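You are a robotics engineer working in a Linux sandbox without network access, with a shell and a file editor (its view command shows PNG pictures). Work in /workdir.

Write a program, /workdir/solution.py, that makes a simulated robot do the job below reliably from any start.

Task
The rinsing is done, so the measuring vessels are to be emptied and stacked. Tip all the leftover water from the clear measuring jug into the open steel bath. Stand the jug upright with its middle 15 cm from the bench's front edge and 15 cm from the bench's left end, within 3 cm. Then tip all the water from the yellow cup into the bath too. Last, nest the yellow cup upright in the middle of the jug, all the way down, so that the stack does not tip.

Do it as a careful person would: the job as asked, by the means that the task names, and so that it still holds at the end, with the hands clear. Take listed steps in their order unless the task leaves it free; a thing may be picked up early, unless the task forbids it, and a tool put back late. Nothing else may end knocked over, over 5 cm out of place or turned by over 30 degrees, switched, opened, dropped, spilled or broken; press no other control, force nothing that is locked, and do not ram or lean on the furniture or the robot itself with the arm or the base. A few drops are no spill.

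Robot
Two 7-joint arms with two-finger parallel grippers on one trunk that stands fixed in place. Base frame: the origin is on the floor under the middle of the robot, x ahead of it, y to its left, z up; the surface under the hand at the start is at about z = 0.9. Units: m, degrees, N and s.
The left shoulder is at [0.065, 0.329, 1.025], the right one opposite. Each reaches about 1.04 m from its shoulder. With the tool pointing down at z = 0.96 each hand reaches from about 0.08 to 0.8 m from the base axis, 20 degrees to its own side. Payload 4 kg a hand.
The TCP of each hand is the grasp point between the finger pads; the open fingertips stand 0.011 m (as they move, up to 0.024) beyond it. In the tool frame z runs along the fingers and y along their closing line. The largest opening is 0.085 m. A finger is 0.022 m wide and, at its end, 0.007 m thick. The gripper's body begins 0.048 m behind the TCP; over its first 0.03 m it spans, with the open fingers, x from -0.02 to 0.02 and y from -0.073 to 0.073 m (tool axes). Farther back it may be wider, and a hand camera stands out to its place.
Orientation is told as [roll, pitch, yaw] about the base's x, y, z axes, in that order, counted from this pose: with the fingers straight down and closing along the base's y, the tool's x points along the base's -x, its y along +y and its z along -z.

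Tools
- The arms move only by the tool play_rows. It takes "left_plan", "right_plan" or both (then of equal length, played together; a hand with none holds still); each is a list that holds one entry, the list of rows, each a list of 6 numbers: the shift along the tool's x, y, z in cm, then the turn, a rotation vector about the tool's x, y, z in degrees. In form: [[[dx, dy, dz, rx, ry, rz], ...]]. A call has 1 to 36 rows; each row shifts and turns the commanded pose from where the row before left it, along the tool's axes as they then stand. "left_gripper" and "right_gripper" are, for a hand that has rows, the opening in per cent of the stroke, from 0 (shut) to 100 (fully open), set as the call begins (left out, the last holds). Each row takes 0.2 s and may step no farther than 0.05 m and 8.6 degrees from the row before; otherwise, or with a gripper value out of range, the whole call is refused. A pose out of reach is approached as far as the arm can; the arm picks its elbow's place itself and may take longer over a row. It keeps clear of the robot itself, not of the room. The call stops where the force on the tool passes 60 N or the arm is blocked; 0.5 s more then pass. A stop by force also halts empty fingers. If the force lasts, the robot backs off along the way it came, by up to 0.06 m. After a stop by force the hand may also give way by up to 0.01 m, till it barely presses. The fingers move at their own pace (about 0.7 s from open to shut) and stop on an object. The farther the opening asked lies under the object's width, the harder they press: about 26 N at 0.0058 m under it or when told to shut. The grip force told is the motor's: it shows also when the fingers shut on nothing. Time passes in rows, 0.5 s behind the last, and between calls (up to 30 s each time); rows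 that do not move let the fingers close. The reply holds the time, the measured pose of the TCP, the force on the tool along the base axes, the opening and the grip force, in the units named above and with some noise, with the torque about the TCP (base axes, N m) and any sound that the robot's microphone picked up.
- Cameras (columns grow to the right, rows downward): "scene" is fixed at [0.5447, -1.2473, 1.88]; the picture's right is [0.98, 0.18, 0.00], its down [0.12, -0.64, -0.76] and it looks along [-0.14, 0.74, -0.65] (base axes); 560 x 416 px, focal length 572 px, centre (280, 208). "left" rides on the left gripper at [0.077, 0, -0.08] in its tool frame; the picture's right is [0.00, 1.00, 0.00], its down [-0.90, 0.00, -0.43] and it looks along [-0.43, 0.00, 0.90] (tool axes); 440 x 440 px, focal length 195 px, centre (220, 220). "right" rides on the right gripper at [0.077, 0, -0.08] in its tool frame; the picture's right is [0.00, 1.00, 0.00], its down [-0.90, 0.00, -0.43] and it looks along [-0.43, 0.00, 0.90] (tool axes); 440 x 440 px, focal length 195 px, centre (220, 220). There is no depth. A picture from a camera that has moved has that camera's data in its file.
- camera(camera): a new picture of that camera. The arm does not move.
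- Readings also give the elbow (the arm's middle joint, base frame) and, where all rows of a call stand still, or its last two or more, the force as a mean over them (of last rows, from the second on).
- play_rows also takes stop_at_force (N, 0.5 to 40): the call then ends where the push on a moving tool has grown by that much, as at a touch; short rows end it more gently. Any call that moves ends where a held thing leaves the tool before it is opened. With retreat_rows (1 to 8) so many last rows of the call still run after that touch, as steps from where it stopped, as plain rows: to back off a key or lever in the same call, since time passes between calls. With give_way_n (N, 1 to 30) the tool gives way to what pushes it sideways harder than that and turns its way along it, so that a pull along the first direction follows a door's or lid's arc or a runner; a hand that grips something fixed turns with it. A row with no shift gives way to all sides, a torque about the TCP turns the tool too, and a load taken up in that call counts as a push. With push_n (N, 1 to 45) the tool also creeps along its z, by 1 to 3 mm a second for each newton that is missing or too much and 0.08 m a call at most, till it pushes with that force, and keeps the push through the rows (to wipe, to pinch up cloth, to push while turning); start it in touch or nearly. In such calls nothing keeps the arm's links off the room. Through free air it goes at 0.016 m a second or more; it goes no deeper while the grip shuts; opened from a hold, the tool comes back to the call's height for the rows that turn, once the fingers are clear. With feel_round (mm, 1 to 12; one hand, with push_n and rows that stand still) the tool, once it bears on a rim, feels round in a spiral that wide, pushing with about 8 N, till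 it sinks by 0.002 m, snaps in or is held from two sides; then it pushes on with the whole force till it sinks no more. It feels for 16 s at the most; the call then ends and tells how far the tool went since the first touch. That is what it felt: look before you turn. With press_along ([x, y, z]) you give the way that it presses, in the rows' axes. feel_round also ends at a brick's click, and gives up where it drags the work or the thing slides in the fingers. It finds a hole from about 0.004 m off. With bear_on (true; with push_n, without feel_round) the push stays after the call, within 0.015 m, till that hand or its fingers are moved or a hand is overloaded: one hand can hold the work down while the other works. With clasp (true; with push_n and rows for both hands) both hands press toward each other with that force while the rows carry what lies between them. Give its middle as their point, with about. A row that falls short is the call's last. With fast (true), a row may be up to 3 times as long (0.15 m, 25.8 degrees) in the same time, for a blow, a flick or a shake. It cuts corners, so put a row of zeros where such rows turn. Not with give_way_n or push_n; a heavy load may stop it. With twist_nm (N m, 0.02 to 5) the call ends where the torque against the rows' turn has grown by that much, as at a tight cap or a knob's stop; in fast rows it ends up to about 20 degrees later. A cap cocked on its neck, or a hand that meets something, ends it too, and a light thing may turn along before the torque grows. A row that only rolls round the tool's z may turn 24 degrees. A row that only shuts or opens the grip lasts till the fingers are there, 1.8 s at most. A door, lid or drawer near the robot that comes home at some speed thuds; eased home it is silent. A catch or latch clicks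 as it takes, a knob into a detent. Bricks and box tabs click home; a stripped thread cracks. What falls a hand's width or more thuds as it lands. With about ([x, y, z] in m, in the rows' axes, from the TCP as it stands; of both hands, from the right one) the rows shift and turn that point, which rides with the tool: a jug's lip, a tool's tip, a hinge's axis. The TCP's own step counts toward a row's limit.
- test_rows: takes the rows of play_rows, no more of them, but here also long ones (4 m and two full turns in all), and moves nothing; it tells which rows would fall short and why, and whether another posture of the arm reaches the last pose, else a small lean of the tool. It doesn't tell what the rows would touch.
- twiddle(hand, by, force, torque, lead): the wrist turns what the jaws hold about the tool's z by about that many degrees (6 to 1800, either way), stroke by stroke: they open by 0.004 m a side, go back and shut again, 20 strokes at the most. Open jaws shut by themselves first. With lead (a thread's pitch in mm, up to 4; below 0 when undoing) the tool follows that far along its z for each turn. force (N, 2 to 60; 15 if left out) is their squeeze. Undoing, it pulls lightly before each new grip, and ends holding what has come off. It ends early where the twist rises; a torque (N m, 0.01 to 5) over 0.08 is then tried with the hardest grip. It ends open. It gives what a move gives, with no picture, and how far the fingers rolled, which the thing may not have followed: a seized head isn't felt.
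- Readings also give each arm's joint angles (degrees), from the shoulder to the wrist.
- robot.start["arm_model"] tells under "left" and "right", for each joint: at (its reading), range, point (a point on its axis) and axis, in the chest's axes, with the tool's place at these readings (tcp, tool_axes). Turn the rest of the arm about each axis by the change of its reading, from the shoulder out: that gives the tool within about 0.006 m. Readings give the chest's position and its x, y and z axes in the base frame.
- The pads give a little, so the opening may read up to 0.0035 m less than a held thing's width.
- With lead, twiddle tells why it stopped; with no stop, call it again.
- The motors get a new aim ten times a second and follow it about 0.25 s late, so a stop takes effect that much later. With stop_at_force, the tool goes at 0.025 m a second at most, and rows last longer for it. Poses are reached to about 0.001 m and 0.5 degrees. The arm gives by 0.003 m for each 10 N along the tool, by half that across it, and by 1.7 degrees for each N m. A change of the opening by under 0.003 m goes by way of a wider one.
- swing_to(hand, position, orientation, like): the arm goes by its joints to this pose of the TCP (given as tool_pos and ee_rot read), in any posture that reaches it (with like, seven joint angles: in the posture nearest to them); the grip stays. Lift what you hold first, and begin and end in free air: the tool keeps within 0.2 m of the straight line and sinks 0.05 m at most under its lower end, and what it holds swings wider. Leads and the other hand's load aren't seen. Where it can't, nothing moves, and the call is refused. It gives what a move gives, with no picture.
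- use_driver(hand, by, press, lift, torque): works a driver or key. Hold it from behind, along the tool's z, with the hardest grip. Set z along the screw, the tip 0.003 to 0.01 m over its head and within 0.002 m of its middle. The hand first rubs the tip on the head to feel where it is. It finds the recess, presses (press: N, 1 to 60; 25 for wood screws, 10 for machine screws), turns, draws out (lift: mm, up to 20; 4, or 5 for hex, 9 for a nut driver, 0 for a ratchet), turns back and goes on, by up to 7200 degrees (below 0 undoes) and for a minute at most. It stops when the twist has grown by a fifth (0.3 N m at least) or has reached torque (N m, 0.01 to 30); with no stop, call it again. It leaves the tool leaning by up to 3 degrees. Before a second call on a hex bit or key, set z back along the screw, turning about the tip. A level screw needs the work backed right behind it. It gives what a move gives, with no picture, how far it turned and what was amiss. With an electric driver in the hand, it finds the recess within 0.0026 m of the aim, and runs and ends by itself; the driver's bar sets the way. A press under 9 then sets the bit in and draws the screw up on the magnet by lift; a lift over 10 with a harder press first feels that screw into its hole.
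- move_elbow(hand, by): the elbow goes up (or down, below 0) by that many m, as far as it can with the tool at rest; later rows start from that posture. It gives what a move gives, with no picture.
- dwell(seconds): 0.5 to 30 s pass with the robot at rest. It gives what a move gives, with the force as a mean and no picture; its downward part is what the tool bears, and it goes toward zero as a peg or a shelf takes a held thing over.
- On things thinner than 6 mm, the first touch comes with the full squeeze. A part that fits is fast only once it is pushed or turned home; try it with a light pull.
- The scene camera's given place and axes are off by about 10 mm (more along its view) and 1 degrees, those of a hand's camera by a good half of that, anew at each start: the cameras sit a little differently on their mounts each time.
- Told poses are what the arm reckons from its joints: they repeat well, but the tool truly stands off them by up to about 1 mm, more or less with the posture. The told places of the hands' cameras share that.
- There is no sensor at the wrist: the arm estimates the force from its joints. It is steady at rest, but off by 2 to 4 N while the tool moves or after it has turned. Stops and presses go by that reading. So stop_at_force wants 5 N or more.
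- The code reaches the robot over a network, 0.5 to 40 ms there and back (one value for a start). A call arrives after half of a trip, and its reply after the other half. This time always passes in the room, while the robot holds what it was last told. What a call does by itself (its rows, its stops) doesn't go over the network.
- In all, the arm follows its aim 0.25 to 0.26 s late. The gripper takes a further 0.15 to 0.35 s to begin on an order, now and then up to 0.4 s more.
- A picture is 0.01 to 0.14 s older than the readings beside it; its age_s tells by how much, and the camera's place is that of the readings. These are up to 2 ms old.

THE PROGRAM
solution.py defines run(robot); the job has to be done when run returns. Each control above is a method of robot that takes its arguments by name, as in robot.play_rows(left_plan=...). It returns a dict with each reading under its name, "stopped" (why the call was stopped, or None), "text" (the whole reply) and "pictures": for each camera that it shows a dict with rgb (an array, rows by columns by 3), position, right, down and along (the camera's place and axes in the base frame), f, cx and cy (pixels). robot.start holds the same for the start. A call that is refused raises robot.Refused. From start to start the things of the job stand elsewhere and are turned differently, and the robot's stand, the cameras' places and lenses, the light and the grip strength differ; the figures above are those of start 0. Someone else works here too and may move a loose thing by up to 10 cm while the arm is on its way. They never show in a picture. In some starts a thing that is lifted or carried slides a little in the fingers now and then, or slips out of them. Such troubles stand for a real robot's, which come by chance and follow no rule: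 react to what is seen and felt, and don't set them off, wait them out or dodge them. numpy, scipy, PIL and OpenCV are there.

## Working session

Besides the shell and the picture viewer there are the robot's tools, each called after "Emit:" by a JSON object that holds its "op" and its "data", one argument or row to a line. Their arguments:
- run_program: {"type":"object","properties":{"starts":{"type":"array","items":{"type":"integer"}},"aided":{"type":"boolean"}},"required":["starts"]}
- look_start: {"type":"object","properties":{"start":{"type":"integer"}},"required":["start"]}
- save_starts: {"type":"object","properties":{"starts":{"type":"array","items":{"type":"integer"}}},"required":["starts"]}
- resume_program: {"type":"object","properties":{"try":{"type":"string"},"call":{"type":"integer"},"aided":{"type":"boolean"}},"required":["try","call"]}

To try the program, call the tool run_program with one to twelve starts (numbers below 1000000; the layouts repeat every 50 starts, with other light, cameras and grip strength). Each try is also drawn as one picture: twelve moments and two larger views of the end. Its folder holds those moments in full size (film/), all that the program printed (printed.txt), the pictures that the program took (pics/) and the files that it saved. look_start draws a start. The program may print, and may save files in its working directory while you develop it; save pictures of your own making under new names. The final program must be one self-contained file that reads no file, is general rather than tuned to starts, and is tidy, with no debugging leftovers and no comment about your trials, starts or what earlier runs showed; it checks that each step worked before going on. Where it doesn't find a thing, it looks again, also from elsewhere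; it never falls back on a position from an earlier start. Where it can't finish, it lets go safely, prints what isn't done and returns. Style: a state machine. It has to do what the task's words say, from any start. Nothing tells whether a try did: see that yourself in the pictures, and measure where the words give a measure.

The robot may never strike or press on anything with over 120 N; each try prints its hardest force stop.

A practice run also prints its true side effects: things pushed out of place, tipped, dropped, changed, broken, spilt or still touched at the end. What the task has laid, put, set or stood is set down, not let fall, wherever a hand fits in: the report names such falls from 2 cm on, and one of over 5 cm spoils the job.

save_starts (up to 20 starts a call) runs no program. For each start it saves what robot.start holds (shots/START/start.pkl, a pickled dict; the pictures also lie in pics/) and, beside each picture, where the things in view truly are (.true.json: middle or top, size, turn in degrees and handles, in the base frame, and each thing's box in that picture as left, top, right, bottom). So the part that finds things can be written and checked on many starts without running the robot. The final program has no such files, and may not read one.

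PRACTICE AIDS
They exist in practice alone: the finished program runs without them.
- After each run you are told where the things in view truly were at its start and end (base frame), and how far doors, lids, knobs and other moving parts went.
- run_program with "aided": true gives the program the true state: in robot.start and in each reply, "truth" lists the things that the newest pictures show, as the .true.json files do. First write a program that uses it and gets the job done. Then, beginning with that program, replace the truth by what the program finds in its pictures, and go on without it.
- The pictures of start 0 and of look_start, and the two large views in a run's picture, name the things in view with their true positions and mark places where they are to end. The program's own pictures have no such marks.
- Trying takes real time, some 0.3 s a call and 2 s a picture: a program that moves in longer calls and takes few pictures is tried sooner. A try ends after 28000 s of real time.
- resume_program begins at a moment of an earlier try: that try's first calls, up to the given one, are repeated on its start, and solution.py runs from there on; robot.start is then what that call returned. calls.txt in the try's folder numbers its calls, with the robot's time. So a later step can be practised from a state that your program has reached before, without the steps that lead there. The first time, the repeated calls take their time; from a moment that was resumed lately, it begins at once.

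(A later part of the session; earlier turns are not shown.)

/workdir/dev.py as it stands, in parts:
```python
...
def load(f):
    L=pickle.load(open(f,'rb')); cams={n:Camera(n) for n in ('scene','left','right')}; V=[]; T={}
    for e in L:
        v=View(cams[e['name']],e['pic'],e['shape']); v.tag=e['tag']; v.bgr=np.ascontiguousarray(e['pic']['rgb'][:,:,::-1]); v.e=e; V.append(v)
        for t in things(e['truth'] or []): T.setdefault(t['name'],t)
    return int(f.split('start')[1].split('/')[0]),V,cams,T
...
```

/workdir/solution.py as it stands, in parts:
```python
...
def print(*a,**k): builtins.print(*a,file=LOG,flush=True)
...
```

```bash
cd /workdir && cat src/*.py > solution.py && python -c "import solution; print(solution.run)" && grep -nE "truth|pickle|open\(|DEBUG|harness" solution.py; awk 'length>120' solution.py; md5sum solution.py; cp solution.py final_v1.py; wc -l solution.py
```

```text
<function run at 0x7efca871da80>
7a0f6d31dd721f59146036bf9fa70aab  solution.py
1652 solution.py
```

Emit:
{"op": "run_program", "data": {
  "starts": [40,41,42,43,44,45,46,47,48,49],
  "aided": false
}}

```text
start 40: the program ran to its end; ended at 253 s after 111 calls; force stops 0; side effects: none; picture: runs/022_start40/film.png
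truly, at the start (base frame, m): measuring jug middle [0.543, 0.2, 0.972], turned -45.0 degrees; ultrasonic bath middle [0.879, 0.187, 0.99], turned -55.0 degrees; plastic cup middle [0.631, -0.119, 0.95], turned -177.0 degrees; sealant tin middle [0.668, 0.478, 0.925], turned -45.0 degrees; sealant tin middle [0.738, 0.407, 0.925], turned -45.0 degrees
truly, at the end (base frame, m): measuring jug middle [0.457, 0.078, 0.972], turned -55.0 degrees; ultrasonic bath middle [0.879, 0.187, 0.99], turned -55.0 degrees; fitting bench top top [1.329, -0.509, 0.9], turned -45.0 degrees; plastic cup middle [0.451, 0.091, 0.954], turned 47.0 degrees; sealant tin middle [0.668, 0.478, 0.925], turned -45.0 degrees
truly, parts that move: ultrasonic bath timer knob turns from 0 (shut) to 270 (open) degrees: 0 at the start, 0 to 0 on the way, 0 at the end; ultrasonic bath power button slides from 0 (shut) to 2 (open) mm: -0 at the start, -0 to -0 on the way, -0 at the end; tester lid turns from 0 (shut) to 100 (open) degrees: -0 at the start, -0 to -0 on the way, -0 at the end; green test button slides from 0 (shut) to 4 (open) mm: -0 at the start, -0 to -0 on the way, -0 at the end; tester power switch turns from 0 (shut) to 90 (open) degrees: 0 at the start, 0 to 0 on the way, 0 at the end; left fitting bench drawer slides from 0 (shut) to 465 (open) mm: 0 at the start, 0 to 0 on the way, 0 at the end
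Done: both vessels are empty and stacked in place.

start 41: the program ran to its end; ended at 291 s after 130 calls; force stops 0; side effects: none; picture: runs/022_start41/film.png
truly, at the start (base frame, m): measuring jug middle [0.439, 0.004, 0.972], turned -45.0 degrees; ultrasonic bath middle [0.808, 0.198, 0.99], turned -103.0 degrees; plastic cup middle [0.588, -0.17, 0.95], turned -39.0 degrees; sealant tin middle [0.665, 0.481, 0.925], turned -45.0 degrees; ultrasonic bath timer knob middle [0.706, 0.186, 0.932], turned to 0.0 degrees (shut 0.0, open 270.0); sealant tin middle [0.735, 0.41, 0.925], turned -45.0 degrees
truly, at the end (base frame, m): measuring jug middle [0.45, 0.074, 0.972], turned -71.0 degrees; ultrasonic bath middle [0.808, 0.198, 0.99], turned -103.0 degrees; fitting bench top top [1.329, -0.509, 0.9], turned -45.0 degrees; plastic cup middle [0.446, 0.086, 0.954], turned 178.0 degrees; sealant tin middle [0.665, 0.481, 0.925], turned -45.0 degrees
truly, parts that move: ultrasonic bath timer knob turns from 0 (shut) to 270 (open) degrees: 0 at the start, 0 to 0 on the way, 0 at the end; ultrasonic bath power button slides from 0 (shut) to 2 (open) mm: -0 at the start, -0 to -0 on the way, -0 at the end; tester lid turns from 0 (shut) to 100 (open) degrees: -0 at the start, -0 to -0 on the way, -0 at the end; green test button slides from 0 (shut) to 4 (open) mm: -0 at the start, -0 to -0 on the way, -0 at the end; tester power switch turns from 0 (shut) to 90 (open) degrees: 0 at the start, 0 to 0 on the way, 0 at the end; left fitting bench drawer slides from 0 (shut) to 465 (open) mm: 0 at the start, 0 to 0 on the way, 0 at the end
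TAKE: the jug has slid in the fingers
Done: both vessels are empty and stacked in place.

start 42: the program ran to its end; ended at 280 s after 128 calls; force stops 0; side effects: none; picture: runs/022_start42/film.png
truly, at the start (base frame, m): measuring jug middle [0.484, 0.067, 0.972], turned -45.0 degrees; ultrasonic bath middle [0.799, 0.106, 0.99], turned -158.0 degrees; plastic cup middle [0.789, -0.313, 0.95], turned -124.0 degrees; sealant tin middle [0.697, 0.449, 0.925], turned -45.0 degrees; ultrasonic bath power button middle [0.677, 0.154, 0.926], slid to -0.0 (shut 0.0, open 0.002); ultrasonic bath timer knob middle [0.732, 0.183, 0.932], turned to 0.0 degrees (shut 0.0, open 270.0); sealant tin middle [0.767, 0.378, 0.925], turned -45.0 degrees
truly, at the end (base frame, m): measuring jug middle [0.447, 0.084, 0.972], turned -67.0 degrees; ultrasonic bath middle [0.799, 0.106, 0.99], turned -158.0 degrees; fitting bench top top [1.329, -0.509, 0.9], turned -45.0 degrees; plastic cup middle [0.441, 0.099, 0.954], turned 169.0 degrees
truly, parts that move: ultrasonic bath power button slides from 0 (shut) to 2 (open) mm: -0 at the start, -0 to -0 on the way, -0 at the end; ultrasonic bath timer knob turns from 0 (shut) to 270 (open) degrees: 0 at the start, 0 to 0 on the way, 0 at the end; tester lid turns from 0 (shut) to 100 (open) degrees: -0 at the start, -0 to -0 on the way, -0 at the end; green test button slides from 0 (shut) to 4 (open) mm: -0 at the start, -0 to -0 on the way, -0 at the end; tester power switch turns from 0 (shut) to 90 (open) degrees: 0 at the start, 0 to 0 on the way, 0 at the end; left fitting bench drawer slides from 0 (shut) to 465 (open) mm: 0 at the start, 0 to 0 on the way, 0 at the end; gauge needle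 turns from 0 (shut) to 270 (open) degrees: 0 at the start, 0 to 0 on the way, 0 at the end
TAKE: the cup has slid in the fingers
Done: both vessels are empty and stacked in place.

start 43: the program ran to its end; ended at 256 s after 112 calls; force stops 0; side effects: none; picture: runs/022_start43/film.png
truly, at the start (base frame, m): measuring jug middle [0.476, 0.015, 0.972], turned -45.0 degrees; ultrasonic bath middle [0.785, 0.138, 0.99], turned -178.0 degrees; plastic cup middle [0.718, -0.349, 0.95], turned -124.0 degrees; sealant tin middle [0.673, 0.472, 0.925], turned -45.0 degrees; sealant tin middle [0.744, 0.402, 0.925], turned -45.0 degrees; ultrasonic bath timer knob middle [0.748, 0.233, 0.932], turned to 0.0 degrees (shut 0.0, open 270.0)
truly, at the end (base frame, m): measuring jug middle [0.452, 0.076, 0.972], turned -54.0 degrees; ultrasonic bath middle [0.785, 0.138, 0.99], turned -178.0 degrees; fitting bench top top [1.329, -0.509, 0.9], turned -45.0 degrees; plastic cup middle [0.445, 0.089, 0.954], turned 144.0 degrees
truly, parts that move: ultrasonic bath timer knob turns from 0 (shut) to 270 (open) degrees: 0 at the start, 0 to 0 on the way, 0 at the end; tester lid turns from 0 (shut) to 100 (open) degrees: -0 at the start, -0 to -0 on the way, -0 at the end; green test button slides from 0 (shut) to 4 (open) mm: -0 at the start, -0 to -0 on the way, -0 at the end; tester power switch turns from 0 (shut) to 90 (open) degrees: 0 at the start, 0 to 0 on the way, 0 at the end; left fitting bench drawer slides from 0 (shut) to 465 (open) mm: 0 at the start, 0 to 0 on the way, 0 at the end; ultrasonic bath power button slides from 0 (shut) to 2 (open) mm: -0 at the start, -0 to -0 on the way, -0 at the end
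Done: both vessels are empty and stacked in place.

start 44: the program ran to its end; ended at 247 s after 110 calls; force stops 0; side effects: none; picture: runs/022_start44/film.png
truly, at the start (base frame, m): measuring jug middle [0.374, 0.132, 0.972], turned -45.0 degrees; ultrasonic bath middle [0.734, 0.114, 0.99], turned 122.0 degrees; plastic cup middle [0.549, -0.049, 0.95], turned -123.0 degrees; sealant tin middle [0.667, 0.479, 0.925], turned -45.0 degrees; sealant tin middle [0.738, 0.408, 0.925], turned -45.0 degrees
truly, at the end (base frame, m): measuring jug middle [0.453, 0.086, 0.972], turned -45.0 degrees; ultrasonic bath middle [0.734, 0.114, 0.99], turned 122.0 degrees; fitting bench top top [1.329, -0.509, 0.9], turned -45.0 degrees; plastic cup middle [0.443, 0.097, 0.954], turned 85.0 degrees; sealant tin middle [0.667, 0.479, 0.925], turned -45.0 degrees
truly, parts that move: tester lid turns from 0 (shut) to 100 (open) degrees: -0 at the start, -0 to -0 on the way, -0 at the end; green test button slides from 0 (shut) to 4 (open) mm: -0 at the start, -0 to -0 on the way, -0 at the end; tester power switch turns from 0 (shut) to 90 (open) degrees: 0 at the start, 0 to 0 on the way, 0 at the end; left fitting bench drawer slides from 0 (shut) to 465 (open) mm: 0 at the start, 0 to 0 on the way, 0 at the end
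Done: both vessels are empty and stacked in place.

start 45: the program ran to its end; ended at 272 s after 123 calls; force stops 0; side effects: none; picture: runs/022_start45/film.png
truly, at the start (base frame, m): measuring jug middle [0.459, 0.166, 0.972], turned -45.0 degrees; ultrasonic bath middle [0.619, 0.315, 0.99], turned 146.0 degrees; plastic cup middle [0.836, -0.284, 0.95], turned -99.0 degrees; sealant tin middle [0.701, 0.515, 0.925], turned -45.0 degrees
truly, at the end (base frame, m): measuring jug middle [0.483, 0.118, 0.972], turned -74.0 degrees; ultrasonic bath middle [0.619, 0.315, 0.99], turned 146.0 degrees; fitting bench top top [1.365, -0.474, 0.9], turned -45.0 degrees; plastic cup middle [0.478, 0.13, 0.954], turned -24.0 degrees
truly, parts that move: tester lid turns from 0 (shut) to 100 (open) degrees: -0 at the start, -0 to -0 on the way, -0 at the end; green test button slides from 0 (shut) to 4 (open) mm: -0 at the start, -0 to -0 on the way, -0 at the end; tester power switch turns from 0 (shut) to 90 (open) degrees: 0 at the start, 0 to 0 on the way, 0 at the end; left fitting bench drawer slides from 0 (shut) to 465 (open) mm: 0 at the start, 0 to 0 on the way, 0 at the end; gauge needle turns from 0 (shut) to 270 (open) degrees: 0 at the start, 0 to 0 on the way, 0 at the end
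TAKE: the cup is not seen where it was
Done: both vessels are empty and stacked in place.

start 46: the program ran to its end; ended at 261 s after 110 calls; force stops 0; side effects: none; picture: runs/022_start46/film.png
truly, at the start (base frame, m): measuring jug middle [0.546, -0.086, 0.972], turned -45.0 degrees; ultrasonic bath middle [0.888, 0.126, 0.99], turned -148.0 degrees; plastic cup middle [0.779, -0.38, 0.95], turned -63.0 degrees; sealant tin middle [0.714, 0.431, 0.925], turned -45.0 degrees; tester lid middle [0.855, -0.185, 0.995], turned to -0.0 degrees (shut 0.0, open 100.0); green test button middle [0.907, -0.316, 0.959], slid to -0.0 (shut 0.0, open 0.004)
truly, at the end (base frame, m): measuring jug middle [0.483, 0.047, 0.972], turned -55.0 degrees; ultrasonic bath middle [0.888, 0.126, 0.99], turned -148.0 degrees; fitting bench top top [1.365, -0.544, 0.9], turned -45.0 degrees; plastic cup middle [0.472, 0.06, 0.954], turned -161.0 degrees
truly, parts that move: tester lid turns from 0 (shut) to 100 (open) degrees: -0 at the start, -0 to -0 on the way, -0 at the end; green test button slides from 0 (shut) to 4 (open) mm: -0 at the start, -0 to -0 on the way, -0 at the end; ultrasonic bath timer knob turns from 0 (shut) to 270 (open) degrees: 0 at the start, 0 to 0 on the way, 0 at the end; tester power switch turns from 0 (shut) to 90 (open) degrees: 0 at the start, 0 to 0 on the way, 0 at the end; left fitting bench drawer slides from 0 (shut) to 465 (open) mm: 0 at the start, 0 to 0 on the way, 0 at the end; gauge needle turns from 0 (shut) to 270 (open) degrees: 0 at the start, 0 to 0 on the way, 0 at the end; ultrasonic bath power button slides from 0 (shut) to 2 (open) mm: -0 at the start, -0 to -0 on the way, -0 at the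 end
Done: both vessels are empty and stacked in place.

start 47: the program ran to its end; ended at 247 s after 110 calls; force stops 0; side effects: none; picture: runs/022_start47/film.png
truly, at the start (base frame, m): measuring jug middle [0.5, 0.03, 0.972], turned -45.0 degrees; ultrasonic bath middle [0.841, 0.178, 0.99], turned -103.0 degrees; plastic cup middle [0.674, -0.047, 0.95], turned 154.0 degrees; sealant tin middle [0.721, 0.495, 0.925], turned -45.0 degrees; ultrasonic bath timer knob middle [0.74, 0.166, 0.932], turned to 0.0 degrees (shut 0.0, open 270.0)
truly, at the end (base frame, m): measuring jug middle [0.492, 0.126, 0.972], turned -24.0 degrees; ultrasonic bath middle [0.841, 0.178, 0.99], turned -103.0 degrees; fitting bench top top [1.365, -0.474, 0.9], turned -45.0 degrees; plastic cup middle [0.48, 0.131, 0.954], turned 27.0 degrees
truly, parts that move: ultrasonic bath timer knob turns from 0 (shut) to 270 (open) degrees: 0 at the start, 0 to 0 on the way, 0 at the end; ultrasonic bath power button slides from 0 (shut) to 2 (open) mm: -0 at the start, -0 to -0 on the way, -0 at the end; tester lid turns from 0 (shut) to 100 (open) degrees: -0 at the start, -0 to -0 on the way, -0 at the end; green test button slides from 0 (shut) to 4 (open) mm: -0 at the start, -0 to -0 on the way, -0 at the end; tester power switch turns from 0 (shut) to 90 (open) degrees: 0 at the start, 0 to 0 on the way, 0 at the end; left fitting bench drawer slides from 0 (shut) to 465 (open) mm: 0 at the start, 0 to 0 on the way, 0 at the end; gauge needle turns from 0 (shut) to 270 (open) degrees: 0 at the start, 0 to 0 on the way, 0 at the end
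Done: both vessels are empty and stacked in place.

start 48: the program ran to its end; ended at 261 s after 110 calls; force stops 0; side effects: none; picture: runs/022_start48/film.png
truly, at the start (base frame, m): measuring jug middle [0.473, 0.161, 0.972], turned -90.0 degrees; ultrasonic bath middle [0.835, -0.122, 0.99], turned 98.0 degrees; fitting bench top top [0.73, -0.85, 0.9], turned -90.0 degrees; plastic cup middle [0.537, -0.045, 0.95], turned -155.0 degrees; green test button middle [0.568, -0.365, 0.959], slid to -0.0 (shut 0.0, open 0.004); tester lid middle [0.623, -0.235, 0.995], turned to -0.0 degrees (shut 0.0, open 100.0); tester power switch middle [0.625, -0.4, 0.974], turned to 0.0 degrees (shut 0.0, open 90.0); drive motor middle [0.533, -0.582, 0.919], turned -175.0 degrees; drive motor middle [0.533, -0.677, 0.919], turned 173.0 degrees
truly, at the end (base frame, m): measuring jug middle [0.532, 0.192, 0.972], turned -130.0 degrees; ultrasonic bath middle [0.835, -0.122, 0.99], turned 98.0 degrees; fitting bench top top [0.73, -0.85, 0.9], turned -90.0 degrees; plastic cup middle [0.542, 0.201, 0.954], turned -118.0 degrees; green test button middle [0.568, -0.365, 0.959], slid to -0.0 (shut 0.0, open 0.004); tester power switch middle [0.625, -0.4, 0.974], turned to 0.0 degrees (shut 0.0, open 90.0); tester lid middle [0.623, -0.235, 0.995], turned to -0.0 degrees (shut 0.0, open 100.0); drive motor middle [0.533, -0.582, 0.919], turned -175.0 degrees; drive motor middle [0.533, -0.677, 0.919], turned 173.0 degrees
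truly, parts that move: green test button slides from 0 (shut) to 4 (open) mm: -0 at the start, -0 to -0 on the way, -0 at the end; tester lid turns from 0 (shut) to 100 (open) degrees: -0 at the start, -0 to -0 on the way, -0 at the end; tester power switch turns from 0 (shut) to 90 (open) degrees: 0 at the start, 0 to 0 on the way, 0 at the end
Done: both vessels are empty and stacked in place.

start 49: the program ran to its end; ended at 288 s after 129 calls; force stops 0; side effects: none; picture: runs/022_start49/film.png
truly, at the start (base frame, m): measuring jug middle [0.466, 0.075, 0.972], turned -45.0 degrees; ultrasonic bath middle [0.871, 0.146, 0.99], turned 54.0 degrees; fitting bench top top [1.329, -0.509, 0.9], turned -45.0 degrees; plastic cup middle [0.526, -0.082, 0.95], turned 179.0 degrees; sealant tin middle [0.7, 0.417, 0.925], turned -45.0 degrees; sealant tin middle [0.771, 0.346, 0.925], turned -45.0 degrees
truly, at the end (base frame, m): measuring jug middle [0.444, 0.084, 0.972], turned -64.0 degrees; ultrasonic bath middle [0.871, 0.146, 0.99], turned 54.0 degrees; fitting bench top top [1.329, -0.509, 0.9], turned -45.0 degrees; plastic cup middle [0.439, 0.105, 0.954], turned 16.0 degrees
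truly, parts that move: tester lid turns from 0 (shut) to 100 (open) degrees: -0 at the start, -0 to -0 on the way, -0 at the end; green test button slides from 0 (shut) to 4 (open) mm: -0 at the start, -0 to -0 on the way, -0 at the end; tester power switch turns from 0 (shut) to 90 (open) degrees: 0 at the start, 0 to 0 on the way, 0 at the end; left fitting bench drawer slides from 0 (shut) to 465 (open) mm: 0 at the start, 0 to 0 on the way, 0 at the end
Done: both vessels are empty and stacked in place.
```

```bash
cd /workdir && python - <<'E'
import numpy as np
D={40:((.457,.078,-55),(1.329,-.509,-45),(.451,.091)),41:((.45,.074,-71),(1.329,-.509,-45),(.446,.086)),42:((.447,.084,-67),(1.329,-.509,-45),(.441,.099)),
43:((.452,.076,-54),(1.329,-.509,-45),(.445,.089)),44:((.453,.086,-45),(1.329,-.509,-45),(.443,.097)),45:((.483,.118,-74),(1.365,-.474,-45),(.478,.13)),
46:((.483,.047,-55),(1.365,-.544,-45),(.472,.06)),47:((.492,.126,-24),(1.365,-.474,-45),(.48,.131)),48:((.532,.192,-130),(.73,-.85,-90),(.542,.201)),49:((.444,.084,-64),(1.329,-.509,-45),(.439,.105))}
h=lambda a:np.array([np.cos(np.radians(a)),np.sin(np.radians(a))])
for s,(j,b,c) in D.items():
    g=np.array(b[:2])-1.05*h(b[2])-.2*h(b[2]+90); ax=np.array(j[:2])-.015*h(j[2])
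    print(s,'middle %.0f mm, axis %.0f mm from goal; cup %.0f mm off axis'%tuple(1000*np.linalg.norm(x) for x in (j[:2]-g,ax-g,ax-c)))
E
ls runs/022_start40 runs/022_start40/pics runs/022_start40/film | tr '\n' ' '; echo; grep -n camera runs/022_start40/calls.txt | tail -32 | cut -c1-80
```

```text
40 middle 18 mm, axis 4 mm from goal; cup 3 mm off axis
41 middle 19 mm, axis 4 mm from goal; cup 2 mm off axis
42 middle 8 mm, axis 7 mm from goal; cup 1 mm off axis
43 middle 17 mm, axis 4 mm from goal; cup 2 mm off axis
44 middle 10 mm, axis 5 mm from goal; cup 1 mm off axis
45 middle 9 mm, axis 6 mm from goal; cup 3 mm off axis
46 middle 10 mm, axis 7 mm from goal; cup 3 mm off axis
47 middle 11 mm, axis 6 mm from goal; cup 2 mm off axis
48 middle 8 mm, axis 12 mm from goal; cup 3 mm off axis
49 middle 8 mm, axis 9 mm from goal; cup 8 mm off axis
runs/022_start40: calls.txt film film.png pics printed.txt solution.py  runs/022_start40/film: 00_0s.png 01_25s.png 02_50s.png 03_69s.png 04_88s.png 05_102s.png 06_134s.png 07_154s.png 08_189s.png 09_219s.png 10_252s.png 11_253s.png  runs/022_start40/pics: 000_left.json 000_left.png 000_right.json 000_right.png 000_scene.json 000_scene.png 007_scene.json 007_scene.png 008_left.json 008_left.png 009_right.json 009_right.png 012_left.json 012_left.png 014_left.json 014_left.png 017_left.json 017_left.png 021_right.json 021_right.png 023_right.json 023_right.png 026_right.json 026_right.png 029_scene.json 029_scene.png 030_left.json 030_left.png 031_right.json 031_right.png 036_scene.json 036_scene.png 037_left.json 037_left.png 038_right.json 038_right.png 046_scene.json 046_scene.png 047_left.json 047_left.png 048_right.json 048_right.png 062_left.json 062_left.png 065_scene.json 065_scene.png 066_left.json 066_left.png 067_right.json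 067_right.png 072_left.json 072_left.png 074_left.json 074_left.png 078_left.json 078_left.png 081_scene.json 081_scene.png 082_left.json 082_left.png 083_right.json 083_right.png 094_left.json 094_left.png 098_left.json 098_left.png 100_scene.json 100_scene.png 101_left.json 101_left.png 102_right.json 102_right.png 106_left.json 106_left.png 109_left.json 109_left.png 112_left.json 112_left.png 115_scene.json 115_scene.png 116_right.json 116_right.png 118_left.json 118_left.png 126_left.json 126_left.png 129_scene.json 129_scene.png 130_left.json 130_left.png 131_right.json 131_right.png 132_scene.json 132_scene.png 133_left.json 133_left.png 134_right.json 134_right.png 
30:30 82.3 s camera
36:36 93.7 s camera
37:37 93.7 s camera
38:38 93.8 s camera
48:48 128.2 s camera
50:50 133.9 s camera
51:51 133.9 s camera
52:52 134.0 s camera
56:56 149.7 s camera
58:58 152.5 s camera
61:61 155.6 s camera
64:64 161.4 s camera
65:65 161.4 s camera
66:66 161.4 s camera
75:75 198.6 s camera
78:78 202.8 s camera
80:80 207.3 s camera
81:81 207.3 s camera
82:82 207.3 s camera
86:86 217.1 s camera
88:88 218.8 s camera
91:91 221.7 s camera
94:94 226.2 s camera
95:95 226.2 s camera
97:97 231.3 s camera
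104:104 247.4 s camera
106:106 252.2 s camera
107:107 252.3 s camera
108:108 252.3 s camera
109:109 253.0 s camera
110:110 253.1 s camera
111:111 253.1 s camera
```

View /workdir/runs/022_start41/film.png

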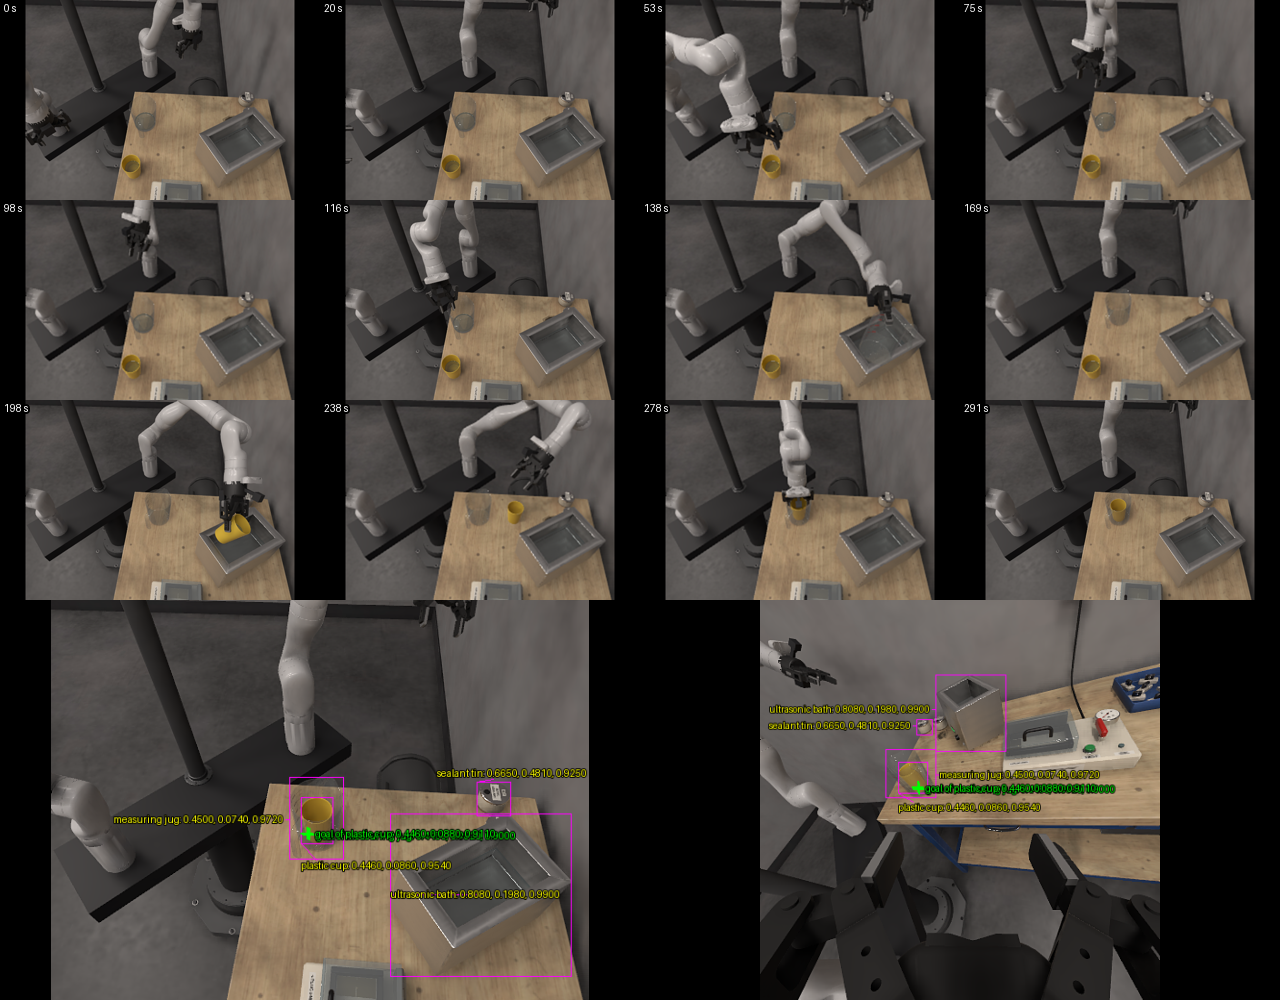

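```bash
cd /workdir && cat > t_y.py <<'E'
import numpy as np,cv2,json,glob
S={40:((.543,.2,-45),(.631,-.119),(.451,.091)),41:((.439,.004,-45),(.588,-.17),(.446,.086)),42:((.484,.067,-45),(.789,-.313),(.441,.099)),43:((.476,.015,-45),(.718,-.349),(.445,.089)),44:((.374,.132,-45),(.549,-.049),(.443,.097)),
45:((.459,.166,-45),(.836,-.284),(.478,.13)),46:((.546,-.086,-45),(.779,-.38),(.472,.06)),47:((.5,.03,-45),(.674,-.047),(.48,.131)),48:((.473,.161,-90),(.537,-.045),(.542,.201)),49:((.466,.075,-45),(.526,-.082),(.439,.105))}
def crop(f,p,r):
    j=json.load(open(f[:-3]+'json')); im=cv2.imread(f); d=np.array(p)-j['position']; z=d@j['along']
    u=j['cx']+j['f']*(d@j['right'])/z; v=j['cy']+j['f']*(d@j['down'])/z; k=90/(j['f']*r/z)
    return cv2.warpAffine(im,np.array([[k,0,90-k*u],[0,k,90-k*v]]),(180,180),flags=cv2.INTER_CUBIC)
def steep(f,p):
    d=json.load(open(f[:-3]+'json'))['position']-np.array(p); return d[2]/np.linalg.norm(d)
cols=[]
for s,(j,c,e) in S.items():
    F=sorted(f for f in glob.glob(f'runs/022_start{s}/pics/*.png')); H=[f for f in F if 'scene' not in f]
    jp=[j[0]-.015*np.cos(np.radians(j[2])),j[1]-.015*np.sin(np.radians(j[2])),.92]; cp=[*c,.96]; ep=[*e,.92]
    sv=H[4:10]; top=F[-7]
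    over=[f for f in H[12:-8] if steep(f,ep)>.88 and json.load(open(f[:-3]+'json'))['position'][2]>1.2]
    scene=[f for f in F if 'scene' in f]
    col=[crop(max(sv,key=lambda f:steep(f,jp)),jp,.1),crop([f for f in F if f>scene[-4]][0],ep,.1),crop(max(sv,key=lambda f:steep(f,cp)),cp,.06),crop(top,ep,.1)]
    cv2.putText(col[0],str(s),(3,14),0,.5,(0,255,0)); cols.append(np.vstack(col))
cv2.imwrite('my/final_water.png',np.hstack(cols))
E
python t_y.py || cat runs/022_start40/pics/012_left.json; md5sum solution.py; cmp solution.py runs/022_start40/solution.py && echo same
```

```text
7a0f6d31dd721f59146036bf9fa70aab  solution.py
same
```

View /workdir/my/final_water.png

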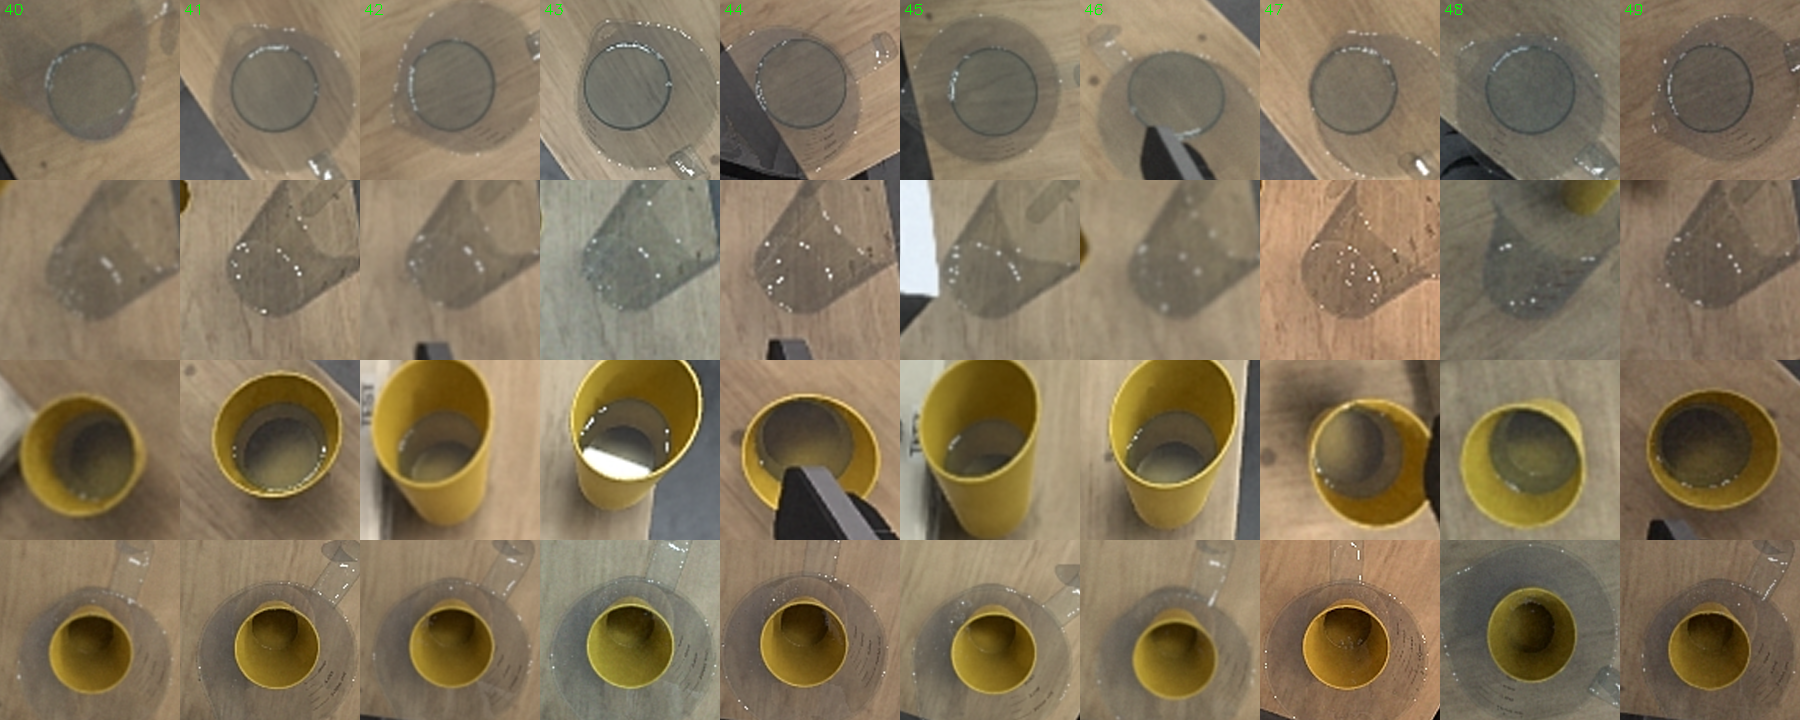

